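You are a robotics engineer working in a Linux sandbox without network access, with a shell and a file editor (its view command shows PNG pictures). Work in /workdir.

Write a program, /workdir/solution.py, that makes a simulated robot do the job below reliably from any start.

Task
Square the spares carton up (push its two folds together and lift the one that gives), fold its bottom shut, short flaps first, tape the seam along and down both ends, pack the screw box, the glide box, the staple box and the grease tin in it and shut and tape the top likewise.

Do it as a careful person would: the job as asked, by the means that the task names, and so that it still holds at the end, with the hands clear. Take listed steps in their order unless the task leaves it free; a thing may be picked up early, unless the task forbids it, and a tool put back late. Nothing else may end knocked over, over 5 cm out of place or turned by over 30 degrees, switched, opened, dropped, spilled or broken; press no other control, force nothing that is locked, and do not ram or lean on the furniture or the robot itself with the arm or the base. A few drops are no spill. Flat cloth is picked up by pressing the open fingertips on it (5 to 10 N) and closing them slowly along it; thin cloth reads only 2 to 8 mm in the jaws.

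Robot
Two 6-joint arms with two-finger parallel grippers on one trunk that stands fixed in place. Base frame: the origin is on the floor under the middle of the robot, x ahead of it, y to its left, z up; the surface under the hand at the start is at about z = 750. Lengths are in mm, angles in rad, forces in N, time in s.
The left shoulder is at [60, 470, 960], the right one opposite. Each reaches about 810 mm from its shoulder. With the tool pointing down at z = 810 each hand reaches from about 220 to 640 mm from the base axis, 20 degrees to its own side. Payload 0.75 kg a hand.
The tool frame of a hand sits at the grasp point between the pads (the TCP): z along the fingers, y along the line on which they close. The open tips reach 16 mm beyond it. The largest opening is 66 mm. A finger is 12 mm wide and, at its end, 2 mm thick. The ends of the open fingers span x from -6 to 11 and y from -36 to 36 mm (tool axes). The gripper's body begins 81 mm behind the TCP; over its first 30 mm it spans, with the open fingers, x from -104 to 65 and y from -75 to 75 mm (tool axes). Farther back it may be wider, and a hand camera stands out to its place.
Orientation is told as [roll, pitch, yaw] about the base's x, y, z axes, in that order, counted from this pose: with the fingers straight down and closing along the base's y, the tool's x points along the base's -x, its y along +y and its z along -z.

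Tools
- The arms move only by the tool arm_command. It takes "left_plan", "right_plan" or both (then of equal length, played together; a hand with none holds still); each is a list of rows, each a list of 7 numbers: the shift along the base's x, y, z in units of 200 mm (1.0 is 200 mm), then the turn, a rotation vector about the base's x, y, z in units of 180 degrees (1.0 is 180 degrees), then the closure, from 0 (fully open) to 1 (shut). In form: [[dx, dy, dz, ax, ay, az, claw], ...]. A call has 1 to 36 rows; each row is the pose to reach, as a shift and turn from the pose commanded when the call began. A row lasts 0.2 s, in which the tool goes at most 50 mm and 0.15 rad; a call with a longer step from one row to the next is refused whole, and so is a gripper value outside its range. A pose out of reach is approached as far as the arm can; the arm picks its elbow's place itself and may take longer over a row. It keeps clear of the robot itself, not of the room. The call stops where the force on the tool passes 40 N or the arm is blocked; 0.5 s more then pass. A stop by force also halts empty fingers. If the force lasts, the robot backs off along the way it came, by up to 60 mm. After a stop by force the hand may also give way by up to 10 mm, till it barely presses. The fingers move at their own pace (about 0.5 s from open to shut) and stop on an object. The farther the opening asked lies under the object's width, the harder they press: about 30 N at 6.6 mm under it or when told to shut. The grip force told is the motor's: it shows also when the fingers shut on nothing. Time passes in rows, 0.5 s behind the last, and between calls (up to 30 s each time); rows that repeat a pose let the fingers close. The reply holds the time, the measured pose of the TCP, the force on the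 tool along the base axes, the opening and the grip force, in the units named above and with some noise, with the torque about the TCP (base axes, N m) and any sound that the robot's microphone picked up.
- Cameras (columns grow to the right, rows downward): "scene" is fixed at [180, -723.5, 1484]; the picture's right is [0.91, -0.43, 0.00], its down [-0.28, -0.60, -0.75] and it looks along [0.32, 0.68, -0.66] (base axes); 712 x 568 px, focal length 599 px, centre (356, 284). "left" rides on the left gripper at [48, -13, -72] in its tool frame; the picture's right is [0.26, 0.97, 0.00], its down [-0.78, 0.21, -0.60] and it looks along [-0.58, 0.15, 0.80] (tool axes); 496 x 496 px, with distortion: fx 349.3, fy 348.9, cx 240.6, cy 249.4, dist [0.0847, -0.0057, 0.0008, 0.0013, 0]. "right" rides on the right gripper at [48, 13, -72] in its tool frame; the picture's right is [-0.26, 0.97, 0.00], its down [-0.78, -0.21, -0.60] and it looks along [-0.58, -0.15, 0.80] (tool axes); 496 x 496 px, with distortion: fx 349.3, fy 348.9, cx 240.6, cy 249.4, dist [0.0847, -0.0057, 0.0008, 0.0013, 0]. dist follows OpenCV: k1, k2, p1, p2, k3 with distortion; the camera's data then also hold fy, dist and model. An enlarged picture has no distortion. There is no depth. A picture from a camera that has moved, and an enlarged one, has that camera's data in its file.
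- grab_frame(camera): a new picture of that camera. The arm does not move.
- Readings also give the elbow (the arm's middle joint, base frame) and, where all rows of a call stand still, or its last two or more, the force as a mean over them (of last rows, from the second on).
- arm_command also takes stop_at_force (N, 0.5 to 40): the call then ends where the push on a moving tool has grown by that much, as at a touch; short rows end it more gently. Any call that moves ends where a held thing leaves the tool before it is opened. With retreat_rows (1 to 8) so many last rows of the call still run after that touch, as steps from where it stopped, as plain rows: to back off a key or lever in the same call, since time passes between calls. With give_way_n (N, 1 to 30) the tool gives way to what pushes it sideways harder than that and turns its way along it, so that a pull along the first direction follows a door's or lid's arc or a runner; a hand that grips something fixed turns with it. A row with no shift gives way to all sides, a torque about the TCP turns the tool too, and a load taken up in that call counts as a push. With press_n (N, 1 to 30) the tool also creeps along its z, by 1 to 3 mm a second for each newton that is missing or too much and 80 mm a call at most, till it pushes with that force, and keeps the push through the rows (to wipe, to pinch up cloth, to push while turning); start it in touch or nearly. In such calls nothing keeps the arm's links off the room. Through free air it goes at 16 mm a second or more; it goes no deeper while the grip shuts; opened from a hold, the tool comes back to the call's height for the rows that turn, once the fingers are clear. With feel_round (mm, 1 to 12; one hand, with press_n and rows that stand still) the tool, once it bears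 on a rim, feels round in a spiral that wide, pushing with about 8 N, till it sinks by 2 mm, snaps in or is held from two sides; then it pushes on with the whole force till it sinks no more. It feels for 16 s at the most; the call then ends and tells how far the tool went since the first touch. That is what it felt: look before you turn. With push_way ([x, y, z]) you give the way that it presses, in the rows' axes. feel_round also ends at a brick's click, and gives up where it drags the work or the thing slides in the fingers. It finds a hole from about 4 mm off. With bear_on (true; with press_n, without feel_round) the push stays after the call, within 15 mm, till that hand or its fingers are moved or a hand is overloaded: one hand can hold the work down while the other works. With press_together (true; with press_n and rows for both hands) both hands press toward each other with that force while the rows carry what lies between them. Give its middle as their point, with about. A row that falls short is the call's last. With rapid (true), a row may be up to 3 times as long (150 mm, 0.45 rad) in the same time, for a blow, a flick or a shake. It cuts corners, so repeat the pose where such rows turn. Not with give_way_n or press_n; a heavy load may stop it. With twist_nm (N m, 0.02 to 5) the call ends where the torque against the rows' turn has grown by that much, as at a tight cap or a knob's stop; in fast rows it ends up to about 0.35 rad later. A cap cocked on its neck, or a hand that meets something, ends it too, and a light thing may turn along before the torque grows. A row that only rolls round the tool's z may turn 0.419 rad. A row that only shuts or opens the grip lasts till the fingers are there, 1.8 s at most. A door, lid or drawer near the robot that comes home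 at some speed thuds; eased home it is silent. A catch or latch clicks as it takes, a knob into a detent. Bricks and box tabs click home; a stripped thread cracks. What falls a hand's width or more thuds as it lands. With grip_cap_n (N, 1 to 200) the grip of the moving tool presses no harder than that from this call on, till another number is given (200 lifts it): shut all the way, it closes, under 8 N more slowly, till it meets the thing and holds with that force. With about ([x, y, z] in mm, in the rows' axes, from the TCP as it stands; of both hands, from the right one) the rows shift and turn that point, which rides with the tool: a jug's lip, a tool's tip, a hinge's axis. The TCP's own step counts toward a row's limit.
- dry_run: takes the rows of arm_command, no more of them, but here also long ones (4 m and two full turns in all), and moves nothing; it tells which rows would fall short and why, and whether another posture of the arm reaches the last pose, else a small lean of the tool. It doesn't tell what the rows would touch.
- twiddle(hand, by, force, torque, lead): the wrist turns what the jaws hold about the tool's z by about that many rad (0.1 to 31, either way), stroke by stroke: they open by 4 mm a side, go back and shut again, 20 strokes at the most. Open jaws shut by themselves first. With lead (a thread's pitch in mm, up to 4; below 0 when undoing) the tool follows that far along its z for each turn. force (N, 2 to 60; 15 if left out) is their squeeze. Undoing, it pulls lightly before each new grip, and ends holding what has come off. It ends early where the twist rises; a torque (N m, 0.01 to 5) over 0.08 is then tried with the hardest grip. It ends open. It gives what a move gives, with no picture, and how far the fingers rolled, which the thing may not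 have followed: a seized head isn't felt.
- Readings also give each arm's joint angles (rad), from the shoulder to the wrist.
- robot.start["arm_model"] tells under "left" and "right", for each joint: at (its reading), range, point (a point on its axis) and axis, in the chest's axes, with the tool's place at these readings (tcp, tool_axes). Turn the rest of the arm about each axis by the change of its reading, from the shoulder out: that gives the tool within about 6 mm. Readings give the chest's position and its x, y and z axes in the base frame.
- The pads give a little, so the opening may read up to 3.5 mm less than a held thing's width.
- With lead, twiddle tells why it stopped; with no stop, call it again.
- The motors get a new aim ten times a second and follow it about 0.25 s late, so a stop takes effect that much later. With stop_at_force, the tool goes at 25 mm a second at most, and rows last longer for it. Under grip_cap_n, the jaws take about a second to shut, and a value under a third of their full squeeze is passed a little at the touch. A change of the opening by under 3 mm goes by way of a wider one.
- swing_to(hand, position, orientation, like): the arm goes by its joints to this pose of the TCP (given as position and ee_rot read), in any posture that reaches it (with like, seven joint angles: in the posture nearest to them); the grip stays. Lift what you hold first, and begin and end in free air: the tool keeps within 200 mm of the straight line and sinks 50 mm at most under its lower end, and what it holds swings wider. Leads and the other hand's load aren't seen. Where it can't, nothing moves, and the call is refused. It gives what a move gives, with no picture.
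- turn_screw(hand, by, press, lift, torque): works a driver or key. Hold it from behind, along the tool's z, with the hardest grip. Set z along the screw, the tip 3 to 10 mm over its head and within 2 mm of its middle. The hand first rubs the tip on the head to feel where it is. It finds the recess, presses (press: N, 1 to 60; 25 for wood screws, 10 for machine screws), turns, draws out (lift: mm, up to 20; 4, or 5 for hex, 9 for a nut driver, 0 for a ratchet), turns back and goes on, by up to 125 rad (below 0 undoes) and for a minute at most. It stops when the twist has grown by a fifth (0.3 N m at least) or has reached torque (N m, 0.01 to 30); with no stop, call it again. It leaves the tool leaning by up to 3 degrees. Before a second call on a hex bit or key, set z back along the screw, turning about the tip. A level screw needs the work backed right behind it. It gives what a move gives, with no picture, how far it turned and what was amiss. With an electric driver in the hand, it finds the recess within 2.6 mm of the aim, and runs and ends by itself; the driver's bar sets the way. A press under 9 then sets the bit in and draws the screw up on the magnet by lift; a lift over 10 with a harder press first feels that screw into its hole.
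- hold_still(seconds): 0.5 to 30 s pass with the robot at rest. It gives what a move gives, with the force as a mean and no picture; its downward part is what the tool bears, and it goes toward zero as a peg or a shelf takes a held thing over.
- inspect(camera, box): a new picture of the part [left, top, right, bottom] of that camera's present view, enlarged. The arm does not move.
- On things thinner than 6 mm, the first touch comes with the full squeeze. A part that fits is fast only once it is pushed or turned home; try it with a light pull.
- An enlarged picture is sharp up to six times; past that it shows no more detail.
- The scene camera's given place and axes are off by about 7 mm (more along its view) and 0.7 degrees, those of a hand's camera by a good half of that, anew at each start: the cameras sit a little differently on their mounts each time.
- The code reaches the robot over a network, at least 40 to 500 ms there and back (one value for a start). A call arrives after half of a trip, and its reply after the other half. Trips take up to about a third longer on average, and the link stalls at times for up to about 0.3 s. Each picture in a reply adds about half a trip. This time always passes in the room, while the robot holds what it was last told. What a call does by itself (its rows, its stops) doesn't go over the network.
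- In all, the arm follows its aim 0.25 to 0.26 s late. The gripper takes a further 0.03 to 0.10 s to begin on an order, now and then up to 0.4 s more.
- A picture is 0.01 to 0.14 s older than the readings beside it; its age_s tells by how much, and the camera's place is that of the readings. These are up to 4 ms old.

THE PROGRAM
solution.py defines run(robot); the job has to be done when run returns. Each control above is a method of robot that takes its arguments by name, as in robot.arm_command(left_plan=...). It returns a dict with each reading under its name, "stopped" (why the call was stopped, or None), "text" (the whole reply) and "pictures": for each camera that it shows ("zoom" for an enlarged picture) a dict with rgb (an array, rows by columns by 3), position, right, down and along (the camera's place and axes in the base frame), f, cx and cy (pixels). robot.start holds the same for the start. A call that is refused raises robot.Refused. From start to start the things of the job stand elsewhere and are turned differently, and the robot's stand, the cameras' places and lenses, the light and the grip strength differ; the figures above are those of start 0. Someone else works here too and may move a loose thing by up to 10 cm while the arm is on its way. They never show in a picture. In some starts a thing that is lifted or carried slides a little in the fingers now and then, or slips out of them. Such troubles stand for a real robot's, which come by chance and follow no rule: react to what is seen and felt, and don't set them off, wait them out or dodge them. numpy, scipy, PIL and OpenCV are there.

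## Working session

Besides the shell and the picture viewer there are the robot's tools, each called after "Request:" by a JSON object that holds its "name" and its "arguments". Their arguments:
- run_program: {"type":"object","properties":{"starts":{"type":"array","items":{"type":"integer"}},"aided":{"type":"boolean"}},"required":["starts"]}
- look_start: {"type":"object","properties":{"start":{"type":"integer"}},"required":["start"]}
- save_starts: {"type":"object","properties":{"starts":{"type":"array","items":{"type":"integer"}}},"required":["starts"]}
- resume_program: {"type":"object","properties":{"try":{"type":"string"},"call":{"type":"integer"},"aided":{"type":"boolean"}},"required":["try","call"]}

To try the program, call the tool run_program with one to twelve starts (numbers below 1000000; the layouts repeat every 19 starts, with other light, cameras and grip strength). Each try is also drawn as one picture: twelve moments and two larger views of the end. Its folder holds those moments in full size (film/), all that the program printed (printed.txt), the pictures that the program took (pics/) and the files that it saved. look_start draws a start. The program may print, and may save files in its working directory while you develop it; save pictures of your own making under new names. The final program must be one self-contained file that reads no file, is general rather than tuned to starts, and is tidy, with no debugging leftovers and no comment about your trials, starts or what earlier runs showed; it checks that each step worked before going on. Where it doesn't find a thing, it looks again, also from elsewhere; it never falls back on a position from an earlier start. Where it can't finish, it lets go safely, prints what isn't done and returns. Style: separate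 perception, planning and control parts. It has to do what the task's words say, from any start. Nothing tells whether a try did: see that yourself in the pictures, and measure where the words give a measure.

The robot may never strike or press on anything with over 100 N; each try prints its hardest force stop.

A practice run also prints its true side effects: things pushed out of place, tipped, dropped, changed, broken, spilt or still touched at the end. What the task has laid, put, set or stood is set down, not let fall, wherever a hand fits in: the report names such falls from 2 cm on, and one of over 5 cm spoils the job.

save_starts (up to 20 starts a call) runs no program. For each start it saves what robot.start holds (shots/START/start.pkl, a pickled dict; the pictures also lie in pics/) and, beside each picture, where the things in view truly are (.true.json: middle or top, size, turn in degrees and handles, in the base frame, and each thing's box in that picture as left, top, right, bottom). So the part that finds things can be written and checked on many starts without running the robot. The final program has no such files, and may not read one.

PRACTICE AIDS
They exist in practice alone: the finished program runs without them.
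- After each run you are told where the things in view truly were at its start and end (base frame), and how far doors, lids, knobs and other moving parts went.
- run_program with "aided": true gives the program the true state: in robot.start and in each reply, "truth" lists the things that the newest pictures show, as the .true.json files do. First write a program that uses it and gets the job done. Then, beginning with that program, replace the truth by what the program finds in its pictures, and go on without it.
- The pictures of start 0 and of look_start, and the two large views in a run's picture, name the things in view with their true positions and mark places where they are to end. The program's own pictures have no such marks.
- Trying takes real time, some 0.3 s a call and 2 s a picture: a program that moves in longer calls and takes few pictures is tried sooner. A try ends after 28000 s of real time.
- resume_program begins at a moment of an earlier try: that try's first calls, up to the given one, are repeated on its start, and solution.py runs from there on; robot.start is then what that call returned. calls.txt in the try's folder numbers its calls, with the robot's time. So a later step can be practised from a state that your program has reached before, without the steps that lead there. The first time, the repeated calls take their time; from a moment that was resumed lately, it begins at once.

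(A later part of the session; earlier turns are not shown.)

```bash
cd /workdir && wc -l src/*.py && cat src/a_geometry.py src/b_camera.py src/c_things.py
```

```text
  171 src/a_geometry.py
  217 src/b_camera.py
  295 src/c_things.py
   49 src/e_ways.py
  295 src/f_plan.py
  153 src/g_arms.py
   57 src/h_eyes.py
  220 src/i_moves.py
  220 src/j_job.py
 1677 total
import contextlib
import copy
import math
from types import SimpleNamespace

import cv2
import numpy as np
from scipy.spatial.transform import Rotation

# ======================================================================================
# Geometry. Lengths are in mm; angles are in degrees, but for joints and rotation vectors.
# ======================================================================================

X, Y, Z = np.eye(3)
TABLE = 750.0
TOOL_DOWN = np.diag([-1.0, 1.0, -1.0])
SIDES = ('left', 'right')
END = {'left': -1, 'right': 1}


class Trouble(Exception):
    """A step has not worked."""


class Slip(Trouble):
    """A held thing has left the fingers."""


def vec(*values):
    return np.array(values, float)


def unit(v):
    return np.asarray(v, float) / np.linalg.norm(v, axis=-1, keepdims=True)


def sin(degrees):
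    return math.sin(math.radians(degrees))


def cos(degrees):
    return math.cos(math.radians(degrees))


def bearing(v):
    return math.degrees(math.atan2(v[1], v[0]))


def wrap(angle, period=360):
    return (angle + period / 2) % period - period / 2


def spin(vector):
    return cv2.Rodrigues(np.asarray(vector, float))[0]


def turn(axis, degrees):
    return spin(unit(axis) * math.radians(degrees))


def rotvec(R):
    return Rotation.from_matrix(R).as_rotvec()


def aim(z, y):
    """Tool axes with the fingers along z that close as nearly along y as they can."""
    z = unit(z)
    x = unit(np.cross(y, z))
    return np.column_stack([x, np.cross(z, x), z])


class Pose:
    def __init__(self, p=(0, 0, 0), R=np.eye(3)):
        self.p, self.R = np.array(p, float), np.array(R, float)

    def __matmul__(self, other):
        if isinstance(other, Pose):
            return Pose(self.p + self.R @ other.p, self.R @ other.R)
        return np.asarray(other, float) @ self.R.T + self.p

    def __add__(self, shift):
        return Pose(self.p + shift, self.R)

    def __sub__(self, shift):
        return Pose(self.p - shift, self.R)

    @property
    def yaw(self):
        return bearing(self.R[:, 0])

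    def inv(self):
        return Pose(-self.R.T @ self.p, self.R.T)

    def turned(self, axis, degrees, about):
        Q = turn(axis, degrees)
        return Pose(about + Q @ (self.p - about), Q @ self.R)

    def toward(self, other, share):
        return Pose(self.p + share * (other.p - self.p), spin(share * rotvec(other.R @ self.R.T)) @ self.R)

    def gap(self, other):
        return np.linalg.norm(other.p - self.p), np.linalg.norm(rotvec(other.R @ self.R.T))


def level(x, y, z, yaw):
    return Pose((x, y, z), turn(Z, yaw))


def tool_with(spot, at, R):
    """The tool pose with axes R that has this spot of the tool at this place."""
    return Pose(at - R @ np.asarray(spot, float), R)


# ======================================================================================
# Arm model
# ======================================================================================

SHOULDER = {'left': vec(60, 470, 960), 'right': vec(60, -470, 960)}
UPPER_ARM, FOREARM, HAND = math.hypot(59.5, 300), 300.0, 199.7
STIFFNESS = vec(72, 480, 420, 36, 75, 12)
JOINT_RANGE = np.array([[-3.05, 3.05], [-1.815, 1.22], [0.035, 3.1], [-3.05, 3.05], [-1.83, 2.2], [-3.05, 3.05]])


def forward(side, q):
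    m = END[side]
    upper = spin(m * q[0] * Z) @ spin(q[1] * Y)
    fore = upper @ spin((q[2] - math.pi / 2) * Y)
    L = fore @ spin(m * q[3] * X) @ spin(q[4] * Y) @ spin(m * q[5] * X)
    wrist = SHOULDER[side] + upper @ vec(59.5, 0, 300) + FOREARM * fore[:, 0]
    return Pose(wrist + HAND * L[:, 0], np.column_stack([-L[:, 2], L[:, 1], L[:, 0]]))


def stretch(side, pose):
    return np.linalg.norm(pose.p - HAND * pose.R[:, 2] - SHOULDER[side])


def within_reach(side, pose, most=603.0):
    arm = pose.p - HAND * pose.R[:, 2] - SHOULDER[side]
    return pose - arm * max(0, 1 - most / np.linalg.norm(arm))


def posture(side, pose, flipped=False):
    """The joint angles, elbow up, that come nearest to this pose; a flipped wrist is bent the other way."""
    w = within_reach(side, pose).p - HAND * pose.R[:, 2] - SHOULDER[side]
    d = np.linalg.norm(w)
    waist, rise = math.atan2(w[1], w[0]), math.asin(w[2] / d)
    upper = rise + math.acos((UPPER_ARM ** 2 + d * d - FOREARM ** 2) / (2 * UPPER_ARM * d))
    fore = math.acos((FOREARM ** 2 + d * d - UPPER_ARM ** 2) / (2 * FOREARM * d)) - rise
    lean = math.atan2(300, 59.5) - upper
    W = (spin(waist * Z) @ spin(fore * Y)).T @ np.column_stack([pose.R[:, 2], pose.R[:, 1], -pose.R[:, 0]])
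    s, m = -1 if flipped else 1, END[side]
    roll, pitch = math.atan2(s * W[1, 0], -s * W[2, 0]), s * math.acos(np.clip(W[0, 0], -1, 1))
    return vec(m * waist, lean, fore - lean + math.pi / 2, m * roll, pitch, m * math.atan2(s * W[0, 1], s * W[0, 2]))


def leeway(side, pose, flipped=False):
    """How far, in rad, this pose is from a joint's stop, a straight wrist and a straight elbow."""
    q = posture(side, pose, flipped)
    stops = np.min(np.minimum(q - JOINT_RANGE[:, 0], JOINT_RANGE[:, 1] - q))
    return min(stops, abs(q[4]) - 0.1, (603 - stretch(side, pose)) / 100)


def pushing(side, pose, force, spot=(0, 0, 0)):
    """The command under which the soft arm, held at this pose, pushes with this force at this spot of the tool."""
    q = posture(side, pose)
    at = forward(side, q) @ spot
    torque = vec(*((forward(side, q + 1e-4 * e) @ spot - at) @ force / 0.1 for e in np.eye(6)))
    q = q + torque / STIFFNESS
    return forward(side, np.r_[q[0], min(q[1], JOINT_RANGE[1, 1]), max(q[2], 0.3), q[3:]])


# ======================================================================================
# Perception: cameras and their calibration
# ======================================================================================

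# For each colour: its hue, by how much that may differ, and its least saturation.
COLOURS = {'card': (33, 11, 0.27), 'orange': (32, 9, 0.56), 'red': (3, 11, 0.33),
           'yellow': (46, 8, 0.38), 'green': (133, 30, 0.24), 'blue': (217, 16, 0.32)}
FINGER_SHAPE = np.array([(x, y, z) for xs, ys, z in (((-4, 10), (-1, 3), 17), ((-23, 30), (-1, 22), -55)) for x in xs for y in ys], float)


def read_pose(reply, side):
    R = Rotation.from_euler('xyz', reply[side + '_ee_rot']).as_matrix() @ TOOL_DOWN
    return Pose(reply[side + '_position'], R)


def joint_angles(reply, side):
    return np.delete(np.array(reply[side + '_joint angles'], float), 2)


def camera_pose(data):
    """A camera's pose: x right, y down, z along the view."""
    return Pose(data['position'], Rotation.from_matrix(np.column_stack([data['right'], data['down'], data['along']])).as_matrix())


def sample(image, pixels):
    """The image's values at these places, and 0 outside it."""
    places = np.nan_to_num(pixels, nan=-9.0).clip(-9, 9999).astype(np.float32).reshape(-1, 2)
    places = np.resize(places, (len(places) // 1024 + 1, 1024, 2))
    return cv2.remap(image, places, None, cv2.INTER_LINEAR).ravel()[:pixels.size // 2].reshape(pixels.shape[:-1])


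def fill(image, corners, value=1):
    cv2.fillConvexPoly(image, np.round(8 * cv2.convexHull(corners.clip(-3e3, 3e3).astype(np.float32))).astype(np.int32), value, shift=3)


def robust_step(slope, gaps, trust, scale, prior, offset, rounds=5):
    """The step that closes most of the gaps, for a state that lies off its prior guess; and how sure the result is."""
    step = 0 * offset
    for _ in range(rounds):
        weighted = slope.T * trust / (scale ** 2 + 4 * (gaps - slope @ step) ** 2)
        sureness = weighted @ slope + prior
        step = np.linalg.solve(sureness, weighted @ gaps - prior @ offset)
    return step, sureness


class Picture:
    """A hand camera's picture without its distortion. Clear marks where neither a finger nor the frame is."""

    def __init__(self, data, side, joints, opening):
        self.side, self.joints, self.opening = side, joints, opening
        self.focal, self.centre = vec(data['f'], data.get('fy', data['f'])), vec(data['cx'], data['cy']) - 0.5
        lens = np.array([[self.focal[0], 0, self.centre[0]], [0, self.focal[1], self.centre[1]], [0, 0, 1]])
        dist = np.array(data['dist'] if data.get('dist') is not None else np.zeros(5), float)
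        self.rgb = cv2.undistort(np.ascontiguousarray(data['rgb'][:, :, :3]), lens, dist)
        self.framed = cv2.undistort(np.ones(self.rgb.shape[:2], np.float32), lens, dist) > 0.99
        self.eye = self.clear = None
        self.cast, self.paints = np.ones(3, np.float32), {}

    def place(self, hand, eye, cast):
        self.eye, self.cast, self.paints = eye, cast, {}
        clear = self.framed.astype(np.uint8)
        for way in (-1, 1):
            fill(clear, self.project(hand @ ((FINGER_SHAPE + (0, self.opening / 2, 0)) * (1, way, 1)), nearest=3), 0)
        self.clear = cv2.erode(clear, np.ones((7, 7), np.uint8), borderValue=0).astype(np.float32)

    def project(self, points, nearest=None):
        """Pixel places of points in the base frame; NaN for those behind the camera, unless they are to count as nearest."""
        q = (np.asarray(points, float) - self.eye.p) @ self.eye.R
        depth = np.maximum(q[..., 2:], nearest) if nearest else np.where(q[..., 2:] > 10, q[..., 2:], np.nan)
        return q[..., :2] / depth * self.focal + self.centre

    def sight(self, pixels):
        """Directions through these pixels, in the camera's axes."""
        return unit(np.c_[(pixels - self.centre) / self.focal, np.ones(len(pixels))])

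    def paint(self, colour):
        """How surely each pixel has this colour, or lies on a label within it, and how much of the colour it has."""
        if colour not in self.paints:
            rgb = cv2.GaussianBlur(self.rgb.astype(np.float32), (0, 0), 0.6) / self.cast
            hue, saturation, value = cv2.split(cv2.cvtColor(rgb, cv2.COLOR_RGB2HSV))
            wanted, leeway_of_hue, least = COLOURS[colour]
            amount = saturation * value
            right_hue = np.clip(1.5 - np.abs(wrap(hue - wanted)) / (leeway_of_hue + 70 / (amount + 4)), 0, 0.7) / 0.7
            sure = right_hue * np.clip(0.5 + (saturation - least) / 0.12, 0, 1) * np.clip(amount / 4 - 1, 0, 1)
            if colour != 'card':
                patches = cv2.morphologyEx((sure > 0.2).astype(np.uint8), cv2.MORPH_CLOSE, np.ones((5, 5), np.uint8))
                cv2.drawContours(patches, cv2.findContours(patches, cv2.RETR_EXTERNAL, cv2.CHAIN_APPROX_SIMPLE)[0], -1, 1, cv2.FILLED)
                sure = np.maximum(sure, cv2.erode(patches, np.ones((3, 3), np.uint8)))
            self.paints[colour] = sure.astype(np.float32), (amount * right_hue).astype(np.float32)
        return self.paints[colour]


class Calibration:
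    """For each arm: the zero errors of its joints, how its shoulder and its camera sit, and that camera's colour cast."""

    SPREAD = np.tile(np.r_[np.radians([1.2, 0.35, 0.35, 3, 2, 4]), 3, 3, 8, np.radians([0.4] * 3), 3, 3, 3, np.radians([0.3, 0.3])], 2)

    def __init__(self, start):
        self.mount = {side: read_pose(start, side).inv() @ camera_pose(start['pictures'][side]) for side in SIDES}
        self.cast = {side: np.ones(3, np.float32) for side in SIDES}
        self.zero, self.camera, self.shoulder = {}, {}, {}
        self.sureness = np.eye(len(self.SPREAD))
        self.assume(0 * self.SPREAD)

    def assume(self, errors):
        """Takes these errors, which count in spreads."""
        self.errors = errors
        for side, e in zip(SIDES, (errors * self.SPREAD).reshape(2, -1)):
            self.zero[side], self.camera[side] = e[:6], self.mount[side] @ Pose(e[6:9], spin(e[9:12]))
            self.shoulder[side] = Pose(SHOULDER[side] + e[12:15], spin([*e[15:], 0])) @ Pose(-SHOULDER[side])

    def hand(self, side, joints):
        return self.shoulder[side] @ forward(side, joints + self.zero[side])

    def readings(self, side, pose, flipped):
        return wrap(posture(side, self.shoulder[side].inv() @ pose, flipped) - self.zero[side], 2 * math.pi)

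    def eye(self, picture):
        return self.hand(picture.side, picture.joints) @ self.camera[picture.side]

    def place(self, picture):
        picture.place(self.hand(picture.side, picture.joints), self.eye(picture), self.cast[picture.side])
        return picture

    @staticmethod
    def _features(picture):
        grey = cv2.cvtColor(picture.rgb, cv2.COLOR_RGB2GRAY)
        grey = (255 * (grey / 255.0) ** 0.7).astype(np.uint8)
        spots, looks = cv2.SIFT_create(2500, contrastThreshold=0.015).detectAndCompute(grey, picture.clear.astype(np.uint8))
        if looks is None or len(spots) < 2:
            return np.zeros((2, 3)) + Z, np.zeros((2, 128), np.float32)
        return picture.sight(np.array([s.pt for s in spots]) - 0.25), np.sqrt(looks / looks.sum(1, keepdims=True))

    @staticmethod
    def _skew(base, u, v):
        """The angle by which two rays from the ends of a base line miss each other."""
        spread = np.sum(np.cross(base, u) ** 2 + np.cross(base, v) ** 2, -1)
        return np.sum(base * np.cross(u, v), -1) / np.sqrt(spread + 1e-9)

    def _match(self, first, second, features_1, features_2):
        likeness = features_1[1] @ features_2[1].T
        best, back = likeness.argmax(1), likeness.argmax(0)
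        distance = np.sqrt(np.maximum(2 + 2 * np.partition(-likeness, 1, axis=1)[:, :2], 0))
        sure = np.flatnonzero((back[best] == np.arange(len(best))) & (distance[:, 0] < 0.78 * distance[:, 1]))
        u, v = features_1[0][sure], features_2[0][best[sure]]
        skew = self._skew(second.eye.p - first.eye.p, u @ first.eye.R.T, v @ second.eye.R.T)
        near = (np.abs(skew) < 0.1) & (np.linalg.norm(u - v, axis=1) > 0.01)
        u, v = u[near], v[near]
        if len(u) >= 12:
            _, fits = cv2.findEssentialMat(u[:, :2] / u[:, 2:], v[:, :2] / v[:, 2:], np.eye(3), cv2.RANSAC, 0.99, 0.004, 300)
            if fits is not None and fits.sum() >= 10:
                keep = np.flatnonzero(fits)
                keep = keep[::len(keep) // 60 + 1]
                return u[keep], v[keep]
        return u[:0], v[:0]

    def _balance(self, pictures):
        """Takes the dull, dark parts of the pictures for grey."""
        for side in SIDES:
            pixels = np.concatenate([p.rgb[::4, ::4].reshape(-1, 3) for p in pictures if p.side == side]).astype(np.float32)
            grey = pixels[(np.ptp(pixels, axis=1) < 0.22 * pixels.max(1)) & (np.abs(pixels[:, 1] - 65) < 40)].mean(0)
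            self.cast[side] = grey / grey[1]

    def fit(self, pictures):
        """Fits the errors to what the pictures have in common."""
        features = [self._features(p) for p in pictures]
        pairs = [(i, j, *self._match(pictures[i], pictures[j], features[i], features[j]))
< truncated lines 350-387 >
... for e in prior])
        prior[:n, :n] = self.sureness
        places(robust_step(slope, gaps, plain, 2.0, prior, 0 * prior[0])[0])
        for picture in pictures:
            self.place(picture)

    @property
    def doubt(self):
        """How unsure the hands' places remain, in mm."""
        doubts = (np.sqrt(np.diag(np.linalg.inv(self.sureness))) * self.SPREAD).reshape(2, -1)
        return np.linalg.norm(doubts[:, :5] * [500, 500, 350, 200, 200], axis=1).max()


# ======================================================================================
# Perception: the shapes of the things, as convex parts of one colour each
# ======================================================================================

LENGTH, WIDTH, CARD = 220.0, 150.0, 3.5
ITEMS = {'glide box': ('green', (70, 52, 55)), 'screw box': ('blue', (75, 50, 35)),
         'staple box': ('yellow', (80, 45, 28)), 'grease tin': ('red', (52, 52, 40))}


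def block(size, middle=(0, 0, 0)):
    return np.array([(x, y, z) for x in (-0.5, 0.5) for y in (-0.5, 0.5) for z in (-0.5, 0.5)]) * size + middle


def drum(radius, height, middle=(0, 0, 0)):
    return np.array([(radius * cos(a), radius * sin(a), z) for a in range(0, 360, 15) for z in (-height / 2, height / 2)]) + middle


class Shape:
    """A thing's state holds x, y, the height of what it rests on, its yaw, and what else may change about it.

    Spread tells how far each of these may be from what was guessed, and turns how it may stand if it has been moved.
    Match is the share of its outline that was seen; it counts as found from the first mark on, and surely so from the second."""

    spread, turns, marks = vec(30, 30, 1.5, 15), range(-40, 41, 10), (0.55, 0.75)
    match = doubt = 0.0

    def __init__(self, *state):
        self.state = vec(*state)

    def like(self, state):
        other = copy.copy(self)
        other.state = np.array(state, float)
        return other

    def moved(self, pose):
        return self.like([*pose.p[:2], self.state[2], pose.yaw, *self.state[4:]])

    @property
    def pose(self):
        return level(*self.state[:2], self.state[2] + self.size[2] / 2, self.state[3])


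class Item(Shape):
    marks = (0.42, 0.6)

    def __init__(self, name, x, y, floor, yaw=0):
        super().__init__(x, y, floor, yaw)
        self.name, self.round = name, name == 'grease tin'
        self.colour, self.size = ITEMS[name][0], vec(*ITEMS[name][1])
        self.turns = [0] if self.round else range(-90, 90, 15)

    def parts(self):
        return [(self.colour, self.pose @ (drum(self.size[0] / 2, self.size[2]) if self.round else block(self.size)))]


class Carton(Shape):
    """The carton, with x along its seam toward the right hand. Where it lies, its upper flaps are those near the robot.

    Its state goes on with the angle between its walls, and those by which the left, right, far and near upper flaps
    are folded in. The lower flaps are all open or all shut."""

    name, colour = 'carton', 'card'

    def __init__(self, x, y, yaw, lying, lower_shut, corner=90, flaps=(0, 0, 0, 0)):
        super().__init__(x, y, TABLE, yaw, corner, *flaps)
        self.lying, self.lower_shut = lying, lower_shut

    @property
    def corner(self):
        return self.state[4]

    @property
    def flaps(self):
        return self.state[5:]

    @property
    def spread(self):
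        flat = self.corner < 10
        return vec(30, 30, 0.3 if flat else 1, 15, 1 if flat or self.lower_shut else 6, *[0.3 if flat else 1 if flap > 80 else 8 for flap in self.flaps])

    @property
    def size(self):
        return vec(LENGTH + 2 * CARD, WIDTH + 2 * CARD, WIDTH * sin(self.corner) + 2 * CARD if self.lying else 99.5 if self.lower_shut else 250)

    @property
    def top(self):
        return max(part[:, 2].max() for _, part in self.parts())

    def with_flaps(self, *flaps):
        return self.like([*self.state[:5], *flaps])

    def opened(self, corner):
        """The lying carton with its walls at this angle, and the lowest one where it is."""
        middle = self.pose @ vec(WIDTH / 2 * (cos(corner) - cos(self.corner)), 0, 0)
        return Carton(*middle[:2], self.state[3], True, False, corner)

    def rolled(self):
        """The carton after its near side has been rolled to the top."""
        if self.lying:
            return Carton(*self.state[[0, 1, 3]], False, self.lower_shut, self.corner)
        return Carton(*self.state[[0, 1, 3]], True, self.flaps.min() > 70)

    def parts(self):
        pose, side = self.pose @ Pose(R=turn(X, 90 * self.lying)), vec(cos(self.corner), sin(self.corner), 0)
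        walls = [(-LENGTH / 2 * X, side), (LENGTH / 2 * X, -side), (WIDTH / 2 * side, X), (-WIDTH / 2 * side, -X)]
        parts = []
        for (middle, along), flap, (width, hinge, length) in zip(walls, self.flaps, [(WIDTH, 44.5, 75)] * 2 + [(LENGTH, 48, 77)] * 2):
            wall = pose @ level(*middle, bearing(along)) @ Pose((0, CARD / 2, 0))
            parts.append(wall @ block((width, CARD, 2 * hinge)))
            for up, angle in ((1, flap), (-1, 90 * self.lower_shut)):
                parts.append(wall @ Pose((0, 0, up * hinge), turn(X, up * angle)) @ block((width - 3, CARD, length), (0, 0, up * length / 2)))
        return [('card', part) for part in parts]


class Gun(Shape):
    """The tape gun on its side; its place is that of its roll. Its own frame lies in the roller, with x toward the nose."""

    name, colour = 'tape gun', 'orange'
    ROLL = vec(-105.5, 60, 0)
    PARTS = [('orange', drum(54.6, 49, ROLL)), ('red', block((132, 21.3, 30), (-230.5, 33, -0.5)))]
    size = vec(110, 110, 58)

    @property
    def frame(self):
        return self.pose @ Pose(-self.ROLL)

    def parts(self):
        return [(colour, self.frame @ part) for colour, part in self.PARTS]


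class HeldGun(Gun):
    """The gun in a hand; its state is the shift and the turn (in degrees) by which it differs from the hold it should have."""

    spread, marks = vec(6, 1.5, 4, 3, 4, 2), (0.35, 0.6)

    def __init__(self, hand, hold):
        super().__init__(*np.zeros(6))
        self.hand, self.usual = hand, hold

    @property
    def hold(self):
        return Pose(self.usual.p + self.state[:3], spin(np.radians(self.state[3:])) @ self.usual.R)

    @property
    def frame(self):
        return self.hand @ self.hold.inv()


# ======================================================================================
# Perception: fitting a shape's outline to the pictures
# ======================================================================================

class Outline:
    """Points on a shape's outline where a picture can show it, with the outward direction there."""

    def __init__(self, parts, picture, spacing=6.0):
        self.picture = picture
        covered, first, rows = np.zeros(picture.clear.shape, np.float32), 0, [np.zeros((0, 6))]
        for number, (_, corners) in enumerate(parts):
            pixels = picture.project(corners)
            if np.abs(pixels).max() < 3e3:
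                fill(covered, pixels)
                ring = cv2.convexHull(pixels.astype(np.float32), returnPoints=False)[:, 0]
                lengths = np.linalg.norm(pixels[np.roll(ring, -1)] - pixels[ring], axis=1)
                run = np.arange(spacing / 2, lengths.sum(), spacing)
                edge = np.searchsorted(np.cumsum(lengths), run)
                a, b, share = ring[edge], np.roll(ring, -1)[edge], 1 - (np.cumsum(lengths)[edge] - run) / lengths[edge]
                depths = (corners - picture.eye.p) @ picture.eye.R[:, 2]
                share = share * depths[a] / (share * depths[a] + (1 - share) * depths[b])
                rows.append(np.c_[a + first, b + first, share, unit(pixels[b] - pixels[a])[:, ::-1] * (1, -1), np.full(len(a), number)])
            first += len(corners)
        self.rows = np.concatenate(rows)
        pixels = picture.project(self.points(parts))
        self.rows = self.rows[(sample(covered, pixels + 2.5 * self.outward) < 0.3) & (sample(picture.clear, pixels) > 0.5)]
        self.colours = np.array([colour for colour, _ in parts])[self.rows[:, 5].astype(int)]

    @property
    def outward(self):
        return self.rows[:, 3:5]

    def points(self, parts):
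        corners = np.concatenate([part for _, part in parts])
        a, b = corners[self.rows[:, 0].astype(int)], corners[self.rows[:, 1].astype(int)]
        return a + (b - a) * self.rows[:, 2:3]

    def across(self, parts):
        """Where the points lie along their outward directions."""
        return np.sum(self.picture.project(self.points(parts), nearest=10) * self.outward, 1)

    def paint(self, pixels, kind=0):
        values = np.zeros(pixels.shape[:-1], np.float32)
        for colour in set(self.colours):
            values[self.colours == colour] = sample(self.picture.paint(colour)[kind], pixels[self.colours == colour])
        return values

    def edges(self, parts, reach):
        """How far outside each point its colour ends, in pixels, and how plainly."""
        steps, rows = np.arange(-reach - 4, reach + 5), np.arange(len(self.rows))
        pixels = self.picture.project(self.points(parts))[:, None] + steps[:, None] * self.outward[:, None]
        sure, amount, clear = self.paint(pixels), self.paint(pixels, 1), sample(self.picture.clear, pixels)
        drop = (np.maximum(sure[:, 1:-7], sure[:, 2:-6]) + sure[:, 3:-5]) / 2 - (sure[:, 6:-2] + sure[:, 7:-1] + sure[:, 8:]) / 3
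        drop *= clear[:, 7:-1] * clear[:, 2:-6]
        best = np.argmax(drop - 0.3 * np.abs(steps[4:-4]) / reach, axis=1)
        near = best[:, None] + np.arange(1, 7)
        fall = np.maximum(amount[rows[:, None], near] - amount[rows[:, None], near + 1], 0) ** 2 + 1e-6
        return np.sum(fall * (steps[near] + 0.5), 1) / fall.sum(1), np.clip(2 * drop[rows, best] - 0.4, 0, 1)


def refine(guess, pictures, reaches=(14, 10, 6, 4, 3, 3)):
    """The shape whose outline lies on the edges in the pictures."""
    shape, spread = guess, guess.spread
    unity = np.eye(len(spread))
    for reach in reaches:
        parts = shape.parts()
        outlines = [outline for outline in (Outline(parts, picture) for picture in pictures) if len(outline.rows) > 3]
        if not outlines:
            return guess
        gaps, plain = np.concatenate([outline.edges(parts, reach) for outline in outlines], axis=1)
        places = [np.concatenate([outline.across(moved) for outline in outlines])
                  for moved in [parts] + [shape.like(shape.state + 0.01 * spread * e).parts() for e in unity]]
        slope = (np.column_stack(places[1:]) - places[0][:, None]) / 0.01
        step, sureness = robust_step(slope, gaps, plain, 0.7 * reach, unity, (shape.state - guess.state) / spread)
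        shape = shape.like(shape.state + step * spread)
    shape.match = np.sum(plain * (np.abs(gaps - slope @ step) < 2.2)) / (len(plain) + 3)
    shape.doubt = np.linalg.norm((np.sqrt(np.diag(np.linalg.inv(sureness))) * spread)[:2])
    return shape


def search(guess, pictures, turns, reach=36):
    """The shape, shifted and turned, that has most of its colour inside its outline and least outside."""
    shifts = np.array([(x, y, 0) for x in range(-reach, reach + 1, 6) for y in range(-reach, reach + 1, 6)])
    best = (-np.inf, guess)
    for yaw in turns:
        shape = guess.like(guess.state + yaw * np.eye(len(guess.state))[3])
        parts, total, count = shape.parts(), 0, 10
        for outline in (Outline(parts, picture, 12.0) for picture in pictures):
            pixels = outline.picture.project(outline.points(parts)[:, None] + shifts)
            inner, outer = (outline.paint(pixels + k * outline.outward[:, None]) for k in (-3.0, 5.0))
            clear = sample(outline.picture.clear, pixels)
            total, count = total + np.sum(clear * (inner - outer), 0), count + clear.sum(0)
        score = total / count - 2e-4 * np.linalg.norm(shifts, axis=1)
        if score.max() > best[0]:
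            best = (score.max(), shape.moved(shape.pose + shifts[score.argmax()]))
    return best[1]


def best_of(shapes):
    found = [shape for shape in shapes if shape.match > shape.marks[0] and shape.doubt < 4]
    return max(found, key=lambda shape: shape.match, default=None)


def recognise(guesses, pictures):
    """The guess that the pictures bear out best: near its place, or else as far off as it may have been moved."""
    fits = [refine(search(guess, pictures, (0,) if len(guess.turns) == 1 else (0, -6, 6)), pictures) for guess in guesses]
    if max(fit.match for fit in fits) < guesses[0].marks[1]:
        fits += [refine(search(guess, pictures, guess.turns, 120), pictures) for guess in guesses]
    return best_of(fits)


def discover(shape, pictures):
    """The shape at the best of the places, within reach, round which the pictures show most of its colour."""
    grid = np.stack([*np.meshgrid(np.arange(180, 640, 5.0), np.arange(-750, 650, 5.0)), np.full((280, 92), shape.pose.p[2] + shape.size[2] / 2)], -1)
    total, seen = np.zeros(grid.shape[:2], np.float32), 0.3
    for picture in pictures:
        pixels = picture.project(grid)
        total, seen = total + sample(picture.paint(shape.colour)[0] * picture.clear, pixels), seen + sample(picture.clear, pixels)
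    share = cv2.GaussianBlur(total / seen, (0, 0), shape.size[0] / 15)
    peaks = (share == cv2.dilate(share, np.ones((9, 9), np.uint8))) & (share > 0.08)
    places = grid[peaks][np.argsort(-share[peaks])][:4]
    return best_of(refine(search(shape.moved(level(*place, shape.state[3])), pictures, shape.turns), pictures) for place in places)


def colour_share(colour, points, pictures):
    """The share of these points that show this colour, in the picture that shows most of them."""
    return max(np.mean(sample(picture.paint(colour)[0] * picture.clear, picture.project(points))) for picture in pictures)


def short_flap_angle(carton, side, pictures):
    """The angle at which the pictures show the free edge of this short flap most plainly."""
    angles, plain = np.arange(-10, 125, 2), 0
    edges = [[(END[side] * (LENGTH / 2 - 75 * sin(angle)), w, 46 + 75 * cos(angle)) for w in range(-60, 71, 5)] for angle in angles]
    for picture in pictures:
        grey = cv2.GaussianBlur(np.log(picture.rgb.mean(2, dtype=np.float32) + 10), (0, 0), 2)
        slope = np.hypot(*np.gradient(grey)) * picture.clear
        plain = plain + np.sqrt(sample(slope, picture.project(carton.pose @ edges))).mean(1) / len(pictures)
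    return angles[plain.argmax()] if plain.max() > 0.14 else 0


def tape_cover(carton, pictures):
    """How much of the seam, on both its sides, and of the upper part of each end wall shows tape."""
    seam = [(a, w, 51.5) for a in range(-100, 101, 10) for w in (-7, 7)]
    legs = [[(end * (LENGTH / 2 + CARD), w, z) for w in (-7, 0, 7) for z in (20, 26, 32, 38)] for end in (-1, 1)]
    return [colour_share('orange', carton.pose @ points, pictures) for points in (seam, *legs)]
```

```bash
cd /workdir && cat src/e_ways.py src/f_plan.py
```

```text
# ======================================================================================
# Planning: ways through free air, and places to look from
# ======================================================================================

HAND_POINTS = np.array([(x, y, z) for x in (-33, 0, 38) for y in np.linspace(-75, 75, 9) for z in (-78, -103)]
                       + [(65, y, z) for y in (-25, 0, 25) for z in (-72, -95)]
                       + [(-108, y, z) for y in (-25, 25) for z in (-100, -143)]
                       + [(x, y, z) for x in (-35, 35) for y in (-35, 35) for z in (-140, -200, -240)], float)
FINGER_POINTS = np.array([(x, y, z) for x in (-6, 11) for y, z in ((-36, 16), (36, 16), (-42, -10), (42, -10))], float)
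FINGERTIP = vec(3, 0, 16)
STAND_TOP = 832.0
STAND = SimpleNamespace(pose=level(-135, 0, STAND_TOP - 50, 0), size=vec(600, 1400, 100))
NOTHING = np.zeros((0, 3))
PARKED = (0.55, -0.35, 1.7)
SURVEY = [(0.8, -0.05, 2.1, -1.35, 0.55, -0.55), (1.0, -0.5, 2.35, -1.35, 0.55, -1.65), (0.75, 0.15, 1.2, -0.5, 1.45, -2.05),
          (0.65, 0.4, 0.85, -0.05, 1.9, 0.35), (0.25, -0.2, 2.1, 1.1, 1.1, 0.25), (0.2, 0.45, 1.15, 1.2, 1.65, 1.15),
          (-0.65, -0.25, 2.2, 1.15, 1.2, 2.25), (-0.45, 0.2, 1.45, 1.1, 1.75, 0.7)]


def clearance(pose, things, points=HAND_POINTS):
    """How far the hand's body keeps from these things."""
    gaps = [np.abs(thing.pose.inv() @ (pose @ points)) - thing.size / 2 for thing in things]
    return min([(np.linalg.norm(np.maximum(d, 0), axis=1) + np.minimum(d.max(1), 0)).min() for d in gaps], default=99)


def lifted(pose, height, load):
    """The pose, raised till all of the hand and its load is above this height."""
    return pose + max(0, height - (pose @ np.r_[HAND_POINTS, FINGER_POINTS, load])[:, 2].min()) * Z


def way_over(side, start, end, flipped, height, load):
    """Straight up to this height, across with an even run of the joints, and straight down."""
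    first, last = (within_reach(side, lifted(pose, height, load), 598) for pose in (start, end))
    a, b, way = posture(side, first, flipped), posture(side, last, flipped), []
    for q in np.linspace(a, b, 2 + int(np.max(np.abs(b - a) * (2, 2, 2, 1, 1, 1)) / 0.2))[1:-1]:
        for _ in range(3):
            q[:3] = posture(side, lifted(forward(side, q), height, load))[:3]
        way.append(forward(side, q))
    return [first, *way, last, end]


def viewpoint(side, mount, target, distance, dip, around=0):
    """The upright hand whose camera sees the target over the fingertips, from its shoulder's side or so far round it."""
    heading = turn(Z, around) @ unit((target - SHOULDER[side]) * (1, 1, 0))
    sight = heading * cos(dip) - Z * sin(dip)
    R = aim(sight, np.cross(Z, heading)) @ aim(mount.R @ vec(0, -0.2, 1), Y).T
    return within_reach(side, Pose(target - distance * sight - R @ mount.p, R), 585)


# ======================================================================================
# Planning: hand poses for each step
# ======================================================================================

class Folds:
    """The two fingertips at the folds of the flat carton, whose frame lies under the middle of its front wall.

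    The shut left hand leans away from its fold. The open right hand pushes with its far finger, and has the
    near one over the carton. Goal is where the carton is slid to before it is opened."""

    LEFT, RIGHT = -110.0, 260.0
    RIGHT_TIP = vec(3, -33, 16)

    def __init__(self, carton, free_x, things):
        self.flat = level(*carton.opened(90).pose.p[:2], TABLE, carton.pose.yaw)
        self.goal = level(free_x, self.flat.p[1], TABLE, -90)
        self.floor = {'left': 0.0, 'right': 0.0}

        def cost(choice):
            self.lean, self.swing, self.line = choice
            poses = [frame @ self.flat.inv() @ self.left(self.LEFT - 8, 2) for frame in (self.flat, self.goal)]
            return (sum(200 * max(0, 0.1 - leeway('left', pose)) + max(0, 12 - clearance(pose, things)) for pose in poses)
                    + 0.2 * self.lean + 0.1 * self.swing - 0.03 * self.line)

        choices = [(lean, swing, line) for lean in (20, 24, 28, 32) for swing in (0, 12, 25) for line in (0, -15, -30)]
        self.lean, self.swing, self.line = min(choices, key=cost)

    @property
    def along(self):
        return self.flat.R[:, 0]

    @property
    def across(self):
        return self.flat.R[:, 1]

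    @property
    def left_tip(self):
        return vec(9 if self.swing else 3, -2, 16)

    def left(self, a, z, more_lean=0):
        R = turn(Z, self.swing) @ turn(self.across, -self.lean - more_lean) @ aim(-Z, -self.along)
        return tool_with(self.left_tip, self.flat @ (a, self.line, z + self.floor['left']), R)

    def right(self, a, z, lean=22):
        R = turn(self.across, lean) @ aim(-Z, -self.along)
        return tool_with(self.RIGHT_TIP, self.flat @ (a, self.line, z + self.floor['right']), R)

    def corner(self, angle, push, press=0.0, rise=0.0):
        """The right fingertip in the upper right corner when the end walls stand at this angle, pushing left and down."""
        share = np.clip((angle - 40) / 38, 0, 1)
        pose = self.right(LENGTH / 2 + WIDTH * cos(angle), CARD + WIDTH * sin(angle) - 1.5 * share + rise, 22 - 16 * share)
        return pushing('right', pose, -push * self.along - press * Z, self.RIGHT_TIP)

    def pinching(self, left, right, force, rise=0.0, frame=None):
        """The commands by which hands that touch the folds in these poses of the carton's frame push, and lift the right fold."""
        frame, shorter = frame or self.flat, WIDTH - math.sqrt(WIDTH ** 2 - rise ** 2)
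        return (pushing('left', frame @ left, frame.R @ vec(force, 0, -force / 10), self.left_tip),
                pushing('right', frame @ (right + vec(-shorter, 0, rise)), -force * frame.R[:, 0], self.RIGHT_TIP))

    def span(self, left, right):
        """The line from the left fingertip to the right one, in the carton's axes."""
        return (right @ self.RIGHT_TIP - left @ self.left_tip) @ self.flat.R


class Clasp:
    """An open hand with its fingertips on its end wall of the carton, the wrist flipped.

    The hand stands out from the wall toward the slant: 0 is up, and below 0 toward the robot."""

    EDGE, LEAN = vec(-3, 0, 16), 32

    def __init__(self, side, slant, spot):
        self.side, self.outward, self.spot = side, vec(0, sin(slant), cos(slant)), vec(0, *spot)

    def hand(self, carton, gap=0):
        inward = -END[self.side] * X
        R = aim(inward * cos(self.LEAN) - self.outward * sin(self.LEAN), np.cross(self.outward, inward))
        return carton @ tool_with(self.EDGE, self.spot - (LENGTH / 2 + CARD + gap) * inward, R)

    def pressing(self, carton, force):
        return pushing(self.side, self.hand(carton), -END[self.side] * force * carton.R[:, 0], self.EDGE)

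    def hardship(self, carton, things):
        """Grows where the hand comes near the table, the stand, these things or the ends of its reach."""
        return sum(300 * max(0, 0.2 - leeway(self.side, pose, True)) + max(0, 18 - clearance(pose, [STAND, *things]))
                   + max(0, TABLE + 18 - (pose @ HAND_POINTS)[:, 2].min()) for pose in (self.hand(carton), self.hand(carton, 25)))


class Bench:
    """The free strip of the table, known from where the flat carton lay. Behind it stand low things, and then tall ones."""

    WORK_YAW = -50

    def __init__(self, flat):
        self.free_x = max(flat.p[0] - 38, 312)
        self.work_x = np.clip(self.free_x, 320, 395)
        self.rolling = level(self.work_x + 20, -135, TABLE + 168, -92)
        self.behind = [SimpleNamespace(pose=level(flat.p[0] + front + 200, 0, TABLE, 0), size=vec(400, 2000, 2 * height))
                       for front, height in ((115, 75), (240, 350))]

    def work_places(self, z):
        """The seam points at the left shoulder: so the right arm can take the tape gun over both ends."""
        return [level(self.work_x, y, z, self.WORK_YAW) for y in (-150, -175, -200)]

    def resting_places(self, z, lying):
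        """Where a roll may end: turned toward the work place, unless another roll follows."""
        return [level(self.work_x, y, z, yaw) for yaw in ((-88, -70) if lying else (-70, -88)) for y in (-140, -170, -200)]

    def is_work_place(self, box, slack=1.0):
        return np.all(np.abs((box.p[0] - self.work_x, box.p[1] + 172, box.yaw - self.WORK_YAW)) < vec(0, 35, 0) + slack * vec(14, 12, 6))


class Carrying:
    """The way of the clasped carton to the best of some goals. With a place to roll at, its near side comes to the top."""

    def __init__(self, carton, goals, things, rolling=None):
        self.start, self.rolling = carton.pose, rolling
        spot = (-15, 30) if carton.lying else (-25 if rolling else 0, 10)
        slants = (-45, -55, -35, -65) if rolling else (-35, -45, -25, -10, 5, 20, 35)
        costs = {}
        for i, goal in enumerate(goals):
            picks = [min((2 * j + sum(Clasp(side, slant, spot).hardship(pose, things) for pose in (self.start, self.rolled(goal, 1))), slant)
                         for j, slant in enumerate(slants)) for side in SIDES]
            costs[goal, picks[0][1], picks[1][1]] = 2 * i + picks[0][0] + picks[1][0]
        self.goal, *slants = min(costs, key=costs.get)
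        self.clasps = [Clasp(side, slant, spot) for side, slant in zip(SIDES, slants)]
        self.end = self.rolled(self.goal, 1)

    def hands(self, carton, gap):
        return [clasp.hand(carton, gap) for clasp in self.clasps]

    def pressing(self, carton, force):
        return [clasp.pressing(carton, force) for clasp in self.clasps]

    @staticmethod
    def holds(carton, left, right):
        """Whether the fingertips are as far apart as the end walls."""
        return abs((right @ Clasp.EDGE - left @ Clasp.EDGE) @ carton.R[:, 0] - LENGTH - 2 * CARD) < 16

    def rolled(self, pose, share):
        return Pose(pose.p, pose.R @ turn(X, -90 * share)) if self.rolling else pose

    def over(self):
        height = self.rolling.p[2] if self.rolling else self.start.p[2] + 15
        first, last = (pose + (height - pose.p[2]) * Z for pose in (self.start, self.end))
        rolls = [self.rolled(self.rolling, share) for share in np.linspace(0, 1, 7)] if self.rolling else []
        corners = [self.start, first, *rolls, last]
        return [a.toward(b, share) for a, b in zip(corners, corners[1:])
                for share in np.linspace(0, 1, 2 + int(a.gap(b)[1] / 0.1 + a.gap(b)[0] / 60))[1:]]

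    def down(self):
        return [self.over()[-1].toward(self.end, share) for share in (0.3, 0.6, 0.85, 1)]


def finger(box, side, at, lean, roll=0, tip=0, swing=0, tilt=0):
    """A fingertip over the standing carton, the hand leaning back over its own end.

    The place is given toward the hand's own end, toward its own long flap (left: far, right: near) and up from the
    walls' middle. Unrolled, the jaws close across the seam; tip picks the finger of open jaws."""
    end = END[side]
    inward = -end * turn(Z, swing) @ box.R[:, 0]
    R = aim(inward * sin(lean) - Z * cos(lean), np.cross(Z, inward)) @ turn(Z, roll) @ turn(Y, -tilt)
    return tool_with((3, tip, 16), box @ (end * at[0], -end * at[1], at[2]), R)


def on_short_flap(box, side, a, z, lean, tip=33):
    """Jaws that close along the seam, with the inner fingertip, or the middle of both, at this place."""
    return finger(box, side, (a, -16, z), lean, 90, tip, 0, 12)


def astride_short_flap(box, side):
    """The jaws on both sides of the upright short flap's edge."""
    return finger(box, side, (109, 0, 104), 12, 90)


def holding_short_flap(box, a, z, lean):
    """The left hand on its short flap, out of the near long flap's way."""
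    return finger(box, 'left', (a, 15, z), lean, 90, 33)


def on_long_flap(box, side, angle, force=0.0):
    """The shut hand where it bends its long flap to this angle."""
    pose = finger(box, side, (-18 + max(angle, 0) / 3.6, 77 - 58 * sin(angle), 50 + 58 * cos(angle)), 50)
    return pushing(side, pose, force * (box.R @ vec(0, END[side] * cos(angle), -sin(angle))), FINGERTIP)


def gun_grip(slant):
    """The right hand on the gun's handle, in the gun's frame; the fingers slant toward the nose."""
    return Pose((-200, 33, -4), turn(Y, -slant) @ turn(Z, 180) @ TOOL_DOWN)


GUN_HOLD = gun_grip(46.5) + vec(0, -0.5, -9)  # once the gun has sagged against the hand
GUN_POINTS = block((310, 125, 58), (-141.5, 50.5, 0))


def gun_to_take(gun, calibration):
    """The gun's frame, turned about the grip as far as it takes to keep the wrist off its stop."""
    def cost(frame):
        roll = calibration.readings('right', frame @ gun_grip(8), False)[5]
        return frame.gap(gun)[1] + 10 * max(0, abs(roll) - 2.98)

    return min((gun.turned(Z, angle, gun @ gun_grip(8).p) for angle in range(-14, 15)), key=cost)


class Strip:
    """The way of the gun's roller: up the right end wall, along the seam and down the left end wall.

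    A way point holds the roller's place along the seam and over the top, the gun's lean toward the right end,
    and the roller's push along the seam and upward. At each corner the roller eases off and clears the edge."""

    TOP, WALL = 48 + CARD, LENGTH / 2 + CARD + 12
    PLAY = {1: vec(-3.5, -1, 9), -1: vec(12, -6.5, -9)}  # degrees by which the gun turns between the pads, either way

    ABOVE = (20, 110, 0)
    NEAR = [(WALL + 60, 0, 23, 0, 0), (WALL + 25, -30, 23, 0, 0), (WALL + 10, -43, 23, 0, 0)]
    UP = [(WALL, -45, 23, 0, 0), (WALL, -45, 23, -6.5, 0), (WALL, -20, 23, -6.5, 1), (WALL, 2, 23, -4, 1)]
    OVER = [UP[-1], (WALL, 28, 18, -1, 1), (108, 28, 2, -0.5, 0), (90, 18, -4, -0.5, 0)]
    FIRST_HALF = [OVER[-1], (78, 12, -9, -0.5, -9), (24, 12, -9, -0.5, -9)]
    SECOND_HALF = [FIRST_HALF[-1], (-88, 12, -9, -0.5, -9), (-100, 12, -9, -0.5, -6)]
    ROUND = [SECOND_HALF[-1], (-116, 20, -12, 0, 0), (-WALL - 14, 16, -50, 0, 0), (-WALL - 10, -12, -54, 0, 0), (-WALL, -18, -54, 6.5, 0)]
    DOWN = [ROUND[-1], (-WALL, -36, -54, 6.5, 0), (-WALL, -64, -54, 6.5, 0)]
    CUT = [DOWN[-1], (-WALL, -64, -42, 6, 0), (-WALL, -54, -32, 5, 0)]
    AWAY = [CUT[-1], (-WALL - 30, -50, -30, 0, 0)]

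    def __init__(self, box, hold):
        self.box, self.hold, self.lead = box, hold, np.zeros(3)

    def gun(self, a, z, lean):
        nose, back = vec(-sin(lean), 0, -cos(lean)), vec(cos(lean), 0, -sin(lean))
        return self.box @ Pose((a, 0, self.TOP + z), np.column_stack([nose, back, np.cross(nose, back)]))

    def bearing(self, a, z, lean, push=0.0, lift=0.0):
        """Where the hand is while the roller pushes. The gun is canted so that its handle stays against the hand."""
        gun, force = self.gun(a, z, lean), self.box.R @ vec(push, 0, lift)
        gun = gun.turned(gun.R[:, 1], 1.5, gun.p)
        grip = gun @ self.hold.p
        torque = np.cross(gun.p - grip, force + 2.0 * Z) @ gun.R[:, 2] / 1000
        play = self.PLAY[1 if torque < 0 else -1]
        return gun.turned(gun.R @ play, -np.linalg.norm(play) * math.tanh(abs(torque) / 0.8), grip) @ self.hold

    def hand(self, a, z, lean, push=0.0, lift=0.0):
        pose = self.bearing(a, z, lean, push, lift) + self.box.R @ self.lead
        return pushing('right', pose, self.box.R @ vec(push, 0, lift), self.hold.inv().p)

    def steer(self, point, hand):
        """Leads the hand by what it has lagged at this way point, but for the way in which the roller presses."""
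        roller = self.hold.inv().p
        lag = (self.bearing(*point) @ roller - hand @ roller) @ self.box.R
        self.lead = np.clip(self.lead + 0.7 * lag * (abs(point[3]) < 3, 1, abs(point[4]) < 3), -25, 25)

    def hands(self, way):
        way = np.array(way, float)
        return [self.hand(*point) for a, b in zip(way, way[1:])
                for point in np.linspace(a, b, 2 + int(np.linalg.norm((b - a) * (1, 1, 2.5, 4, 2)) / 8))[1:]]


def inside_long_flap(box, side, angle, force=0.0):
    """The shut hand where it bends its long flap outward by this angle."""
    pose = finger(box, side, (-END[side] * 30 - 13, 72 + 60 * sin(angle), 48 + 60 * cos(angle)), 40)
    return pushing(side, pose, force * (box.R @ vec(0, -END[side] * cos(angle), -sin(angle))), FINGERTIP)


def item_grip(item, slant=0):
    """The hand on the item's top, in the item's frame: the jaws close across it, the hand leans back along it."""
    return Pose((0, 0, item.size[2] / 2 - 1), turn(Y, slant) @ turn(Z, 180) @ TOOL_DOWN)


def pick(item, things):
    """The item, turned to suit the left arm, and that hand's hold on it."""
    costs = {}
    for yaw in range(0, 360, 15 if item.round else 180):
        for slant in (0, 12, -12, 24, -24):
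            turned, hold = item.moved(item.pose @ level(0, 0, 0, yaw)), item_grip(item, slant)
            hands = [turned.pose @ hold, turned.pose @ hold + 60 * Z, on_stand(item.name, 'left').pose @ hold]
            costs[turned, hold] = (0.3 * abs(slant) + 3 * abs(posture('left', hands[0])[5])
                                   + sum(200 * max(0, 0.25 - leeway('left', hand)) for hand in hands)
                                   + max(0, 15 - clearance(hands[0], things)) + 3 * max(0, 8 - clearance(hands[0], things, FINGER_POINTS)))
    return min(costs, key=costs.get)


def on_stand(name, side):
    """The item on the stand between the arms, where the left hand leaves it for the right one; turned as this hand takes it."""
    return Item(name, 125, 0, STAND_TOP, -90 * END[side])


# The items make two stacks, which leave the right end free for its short flap to be bent in.
# For each: its place along the seam, the height of what it rests on, and the hand's slant.
STACKS = {'glide box': (-69, 7.5, 15), 'screw box': (12, 6, 3), 'staple box': (-64, 62.5, 15), 'grease tin': (5, 41, 3)}


def in_carton(name, box):
    along, floor, _ = STACKS[name]
    return Item(name, *(box @ vec(along, 0, 0))[:2], TABLE + floor, box.yaw)
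```

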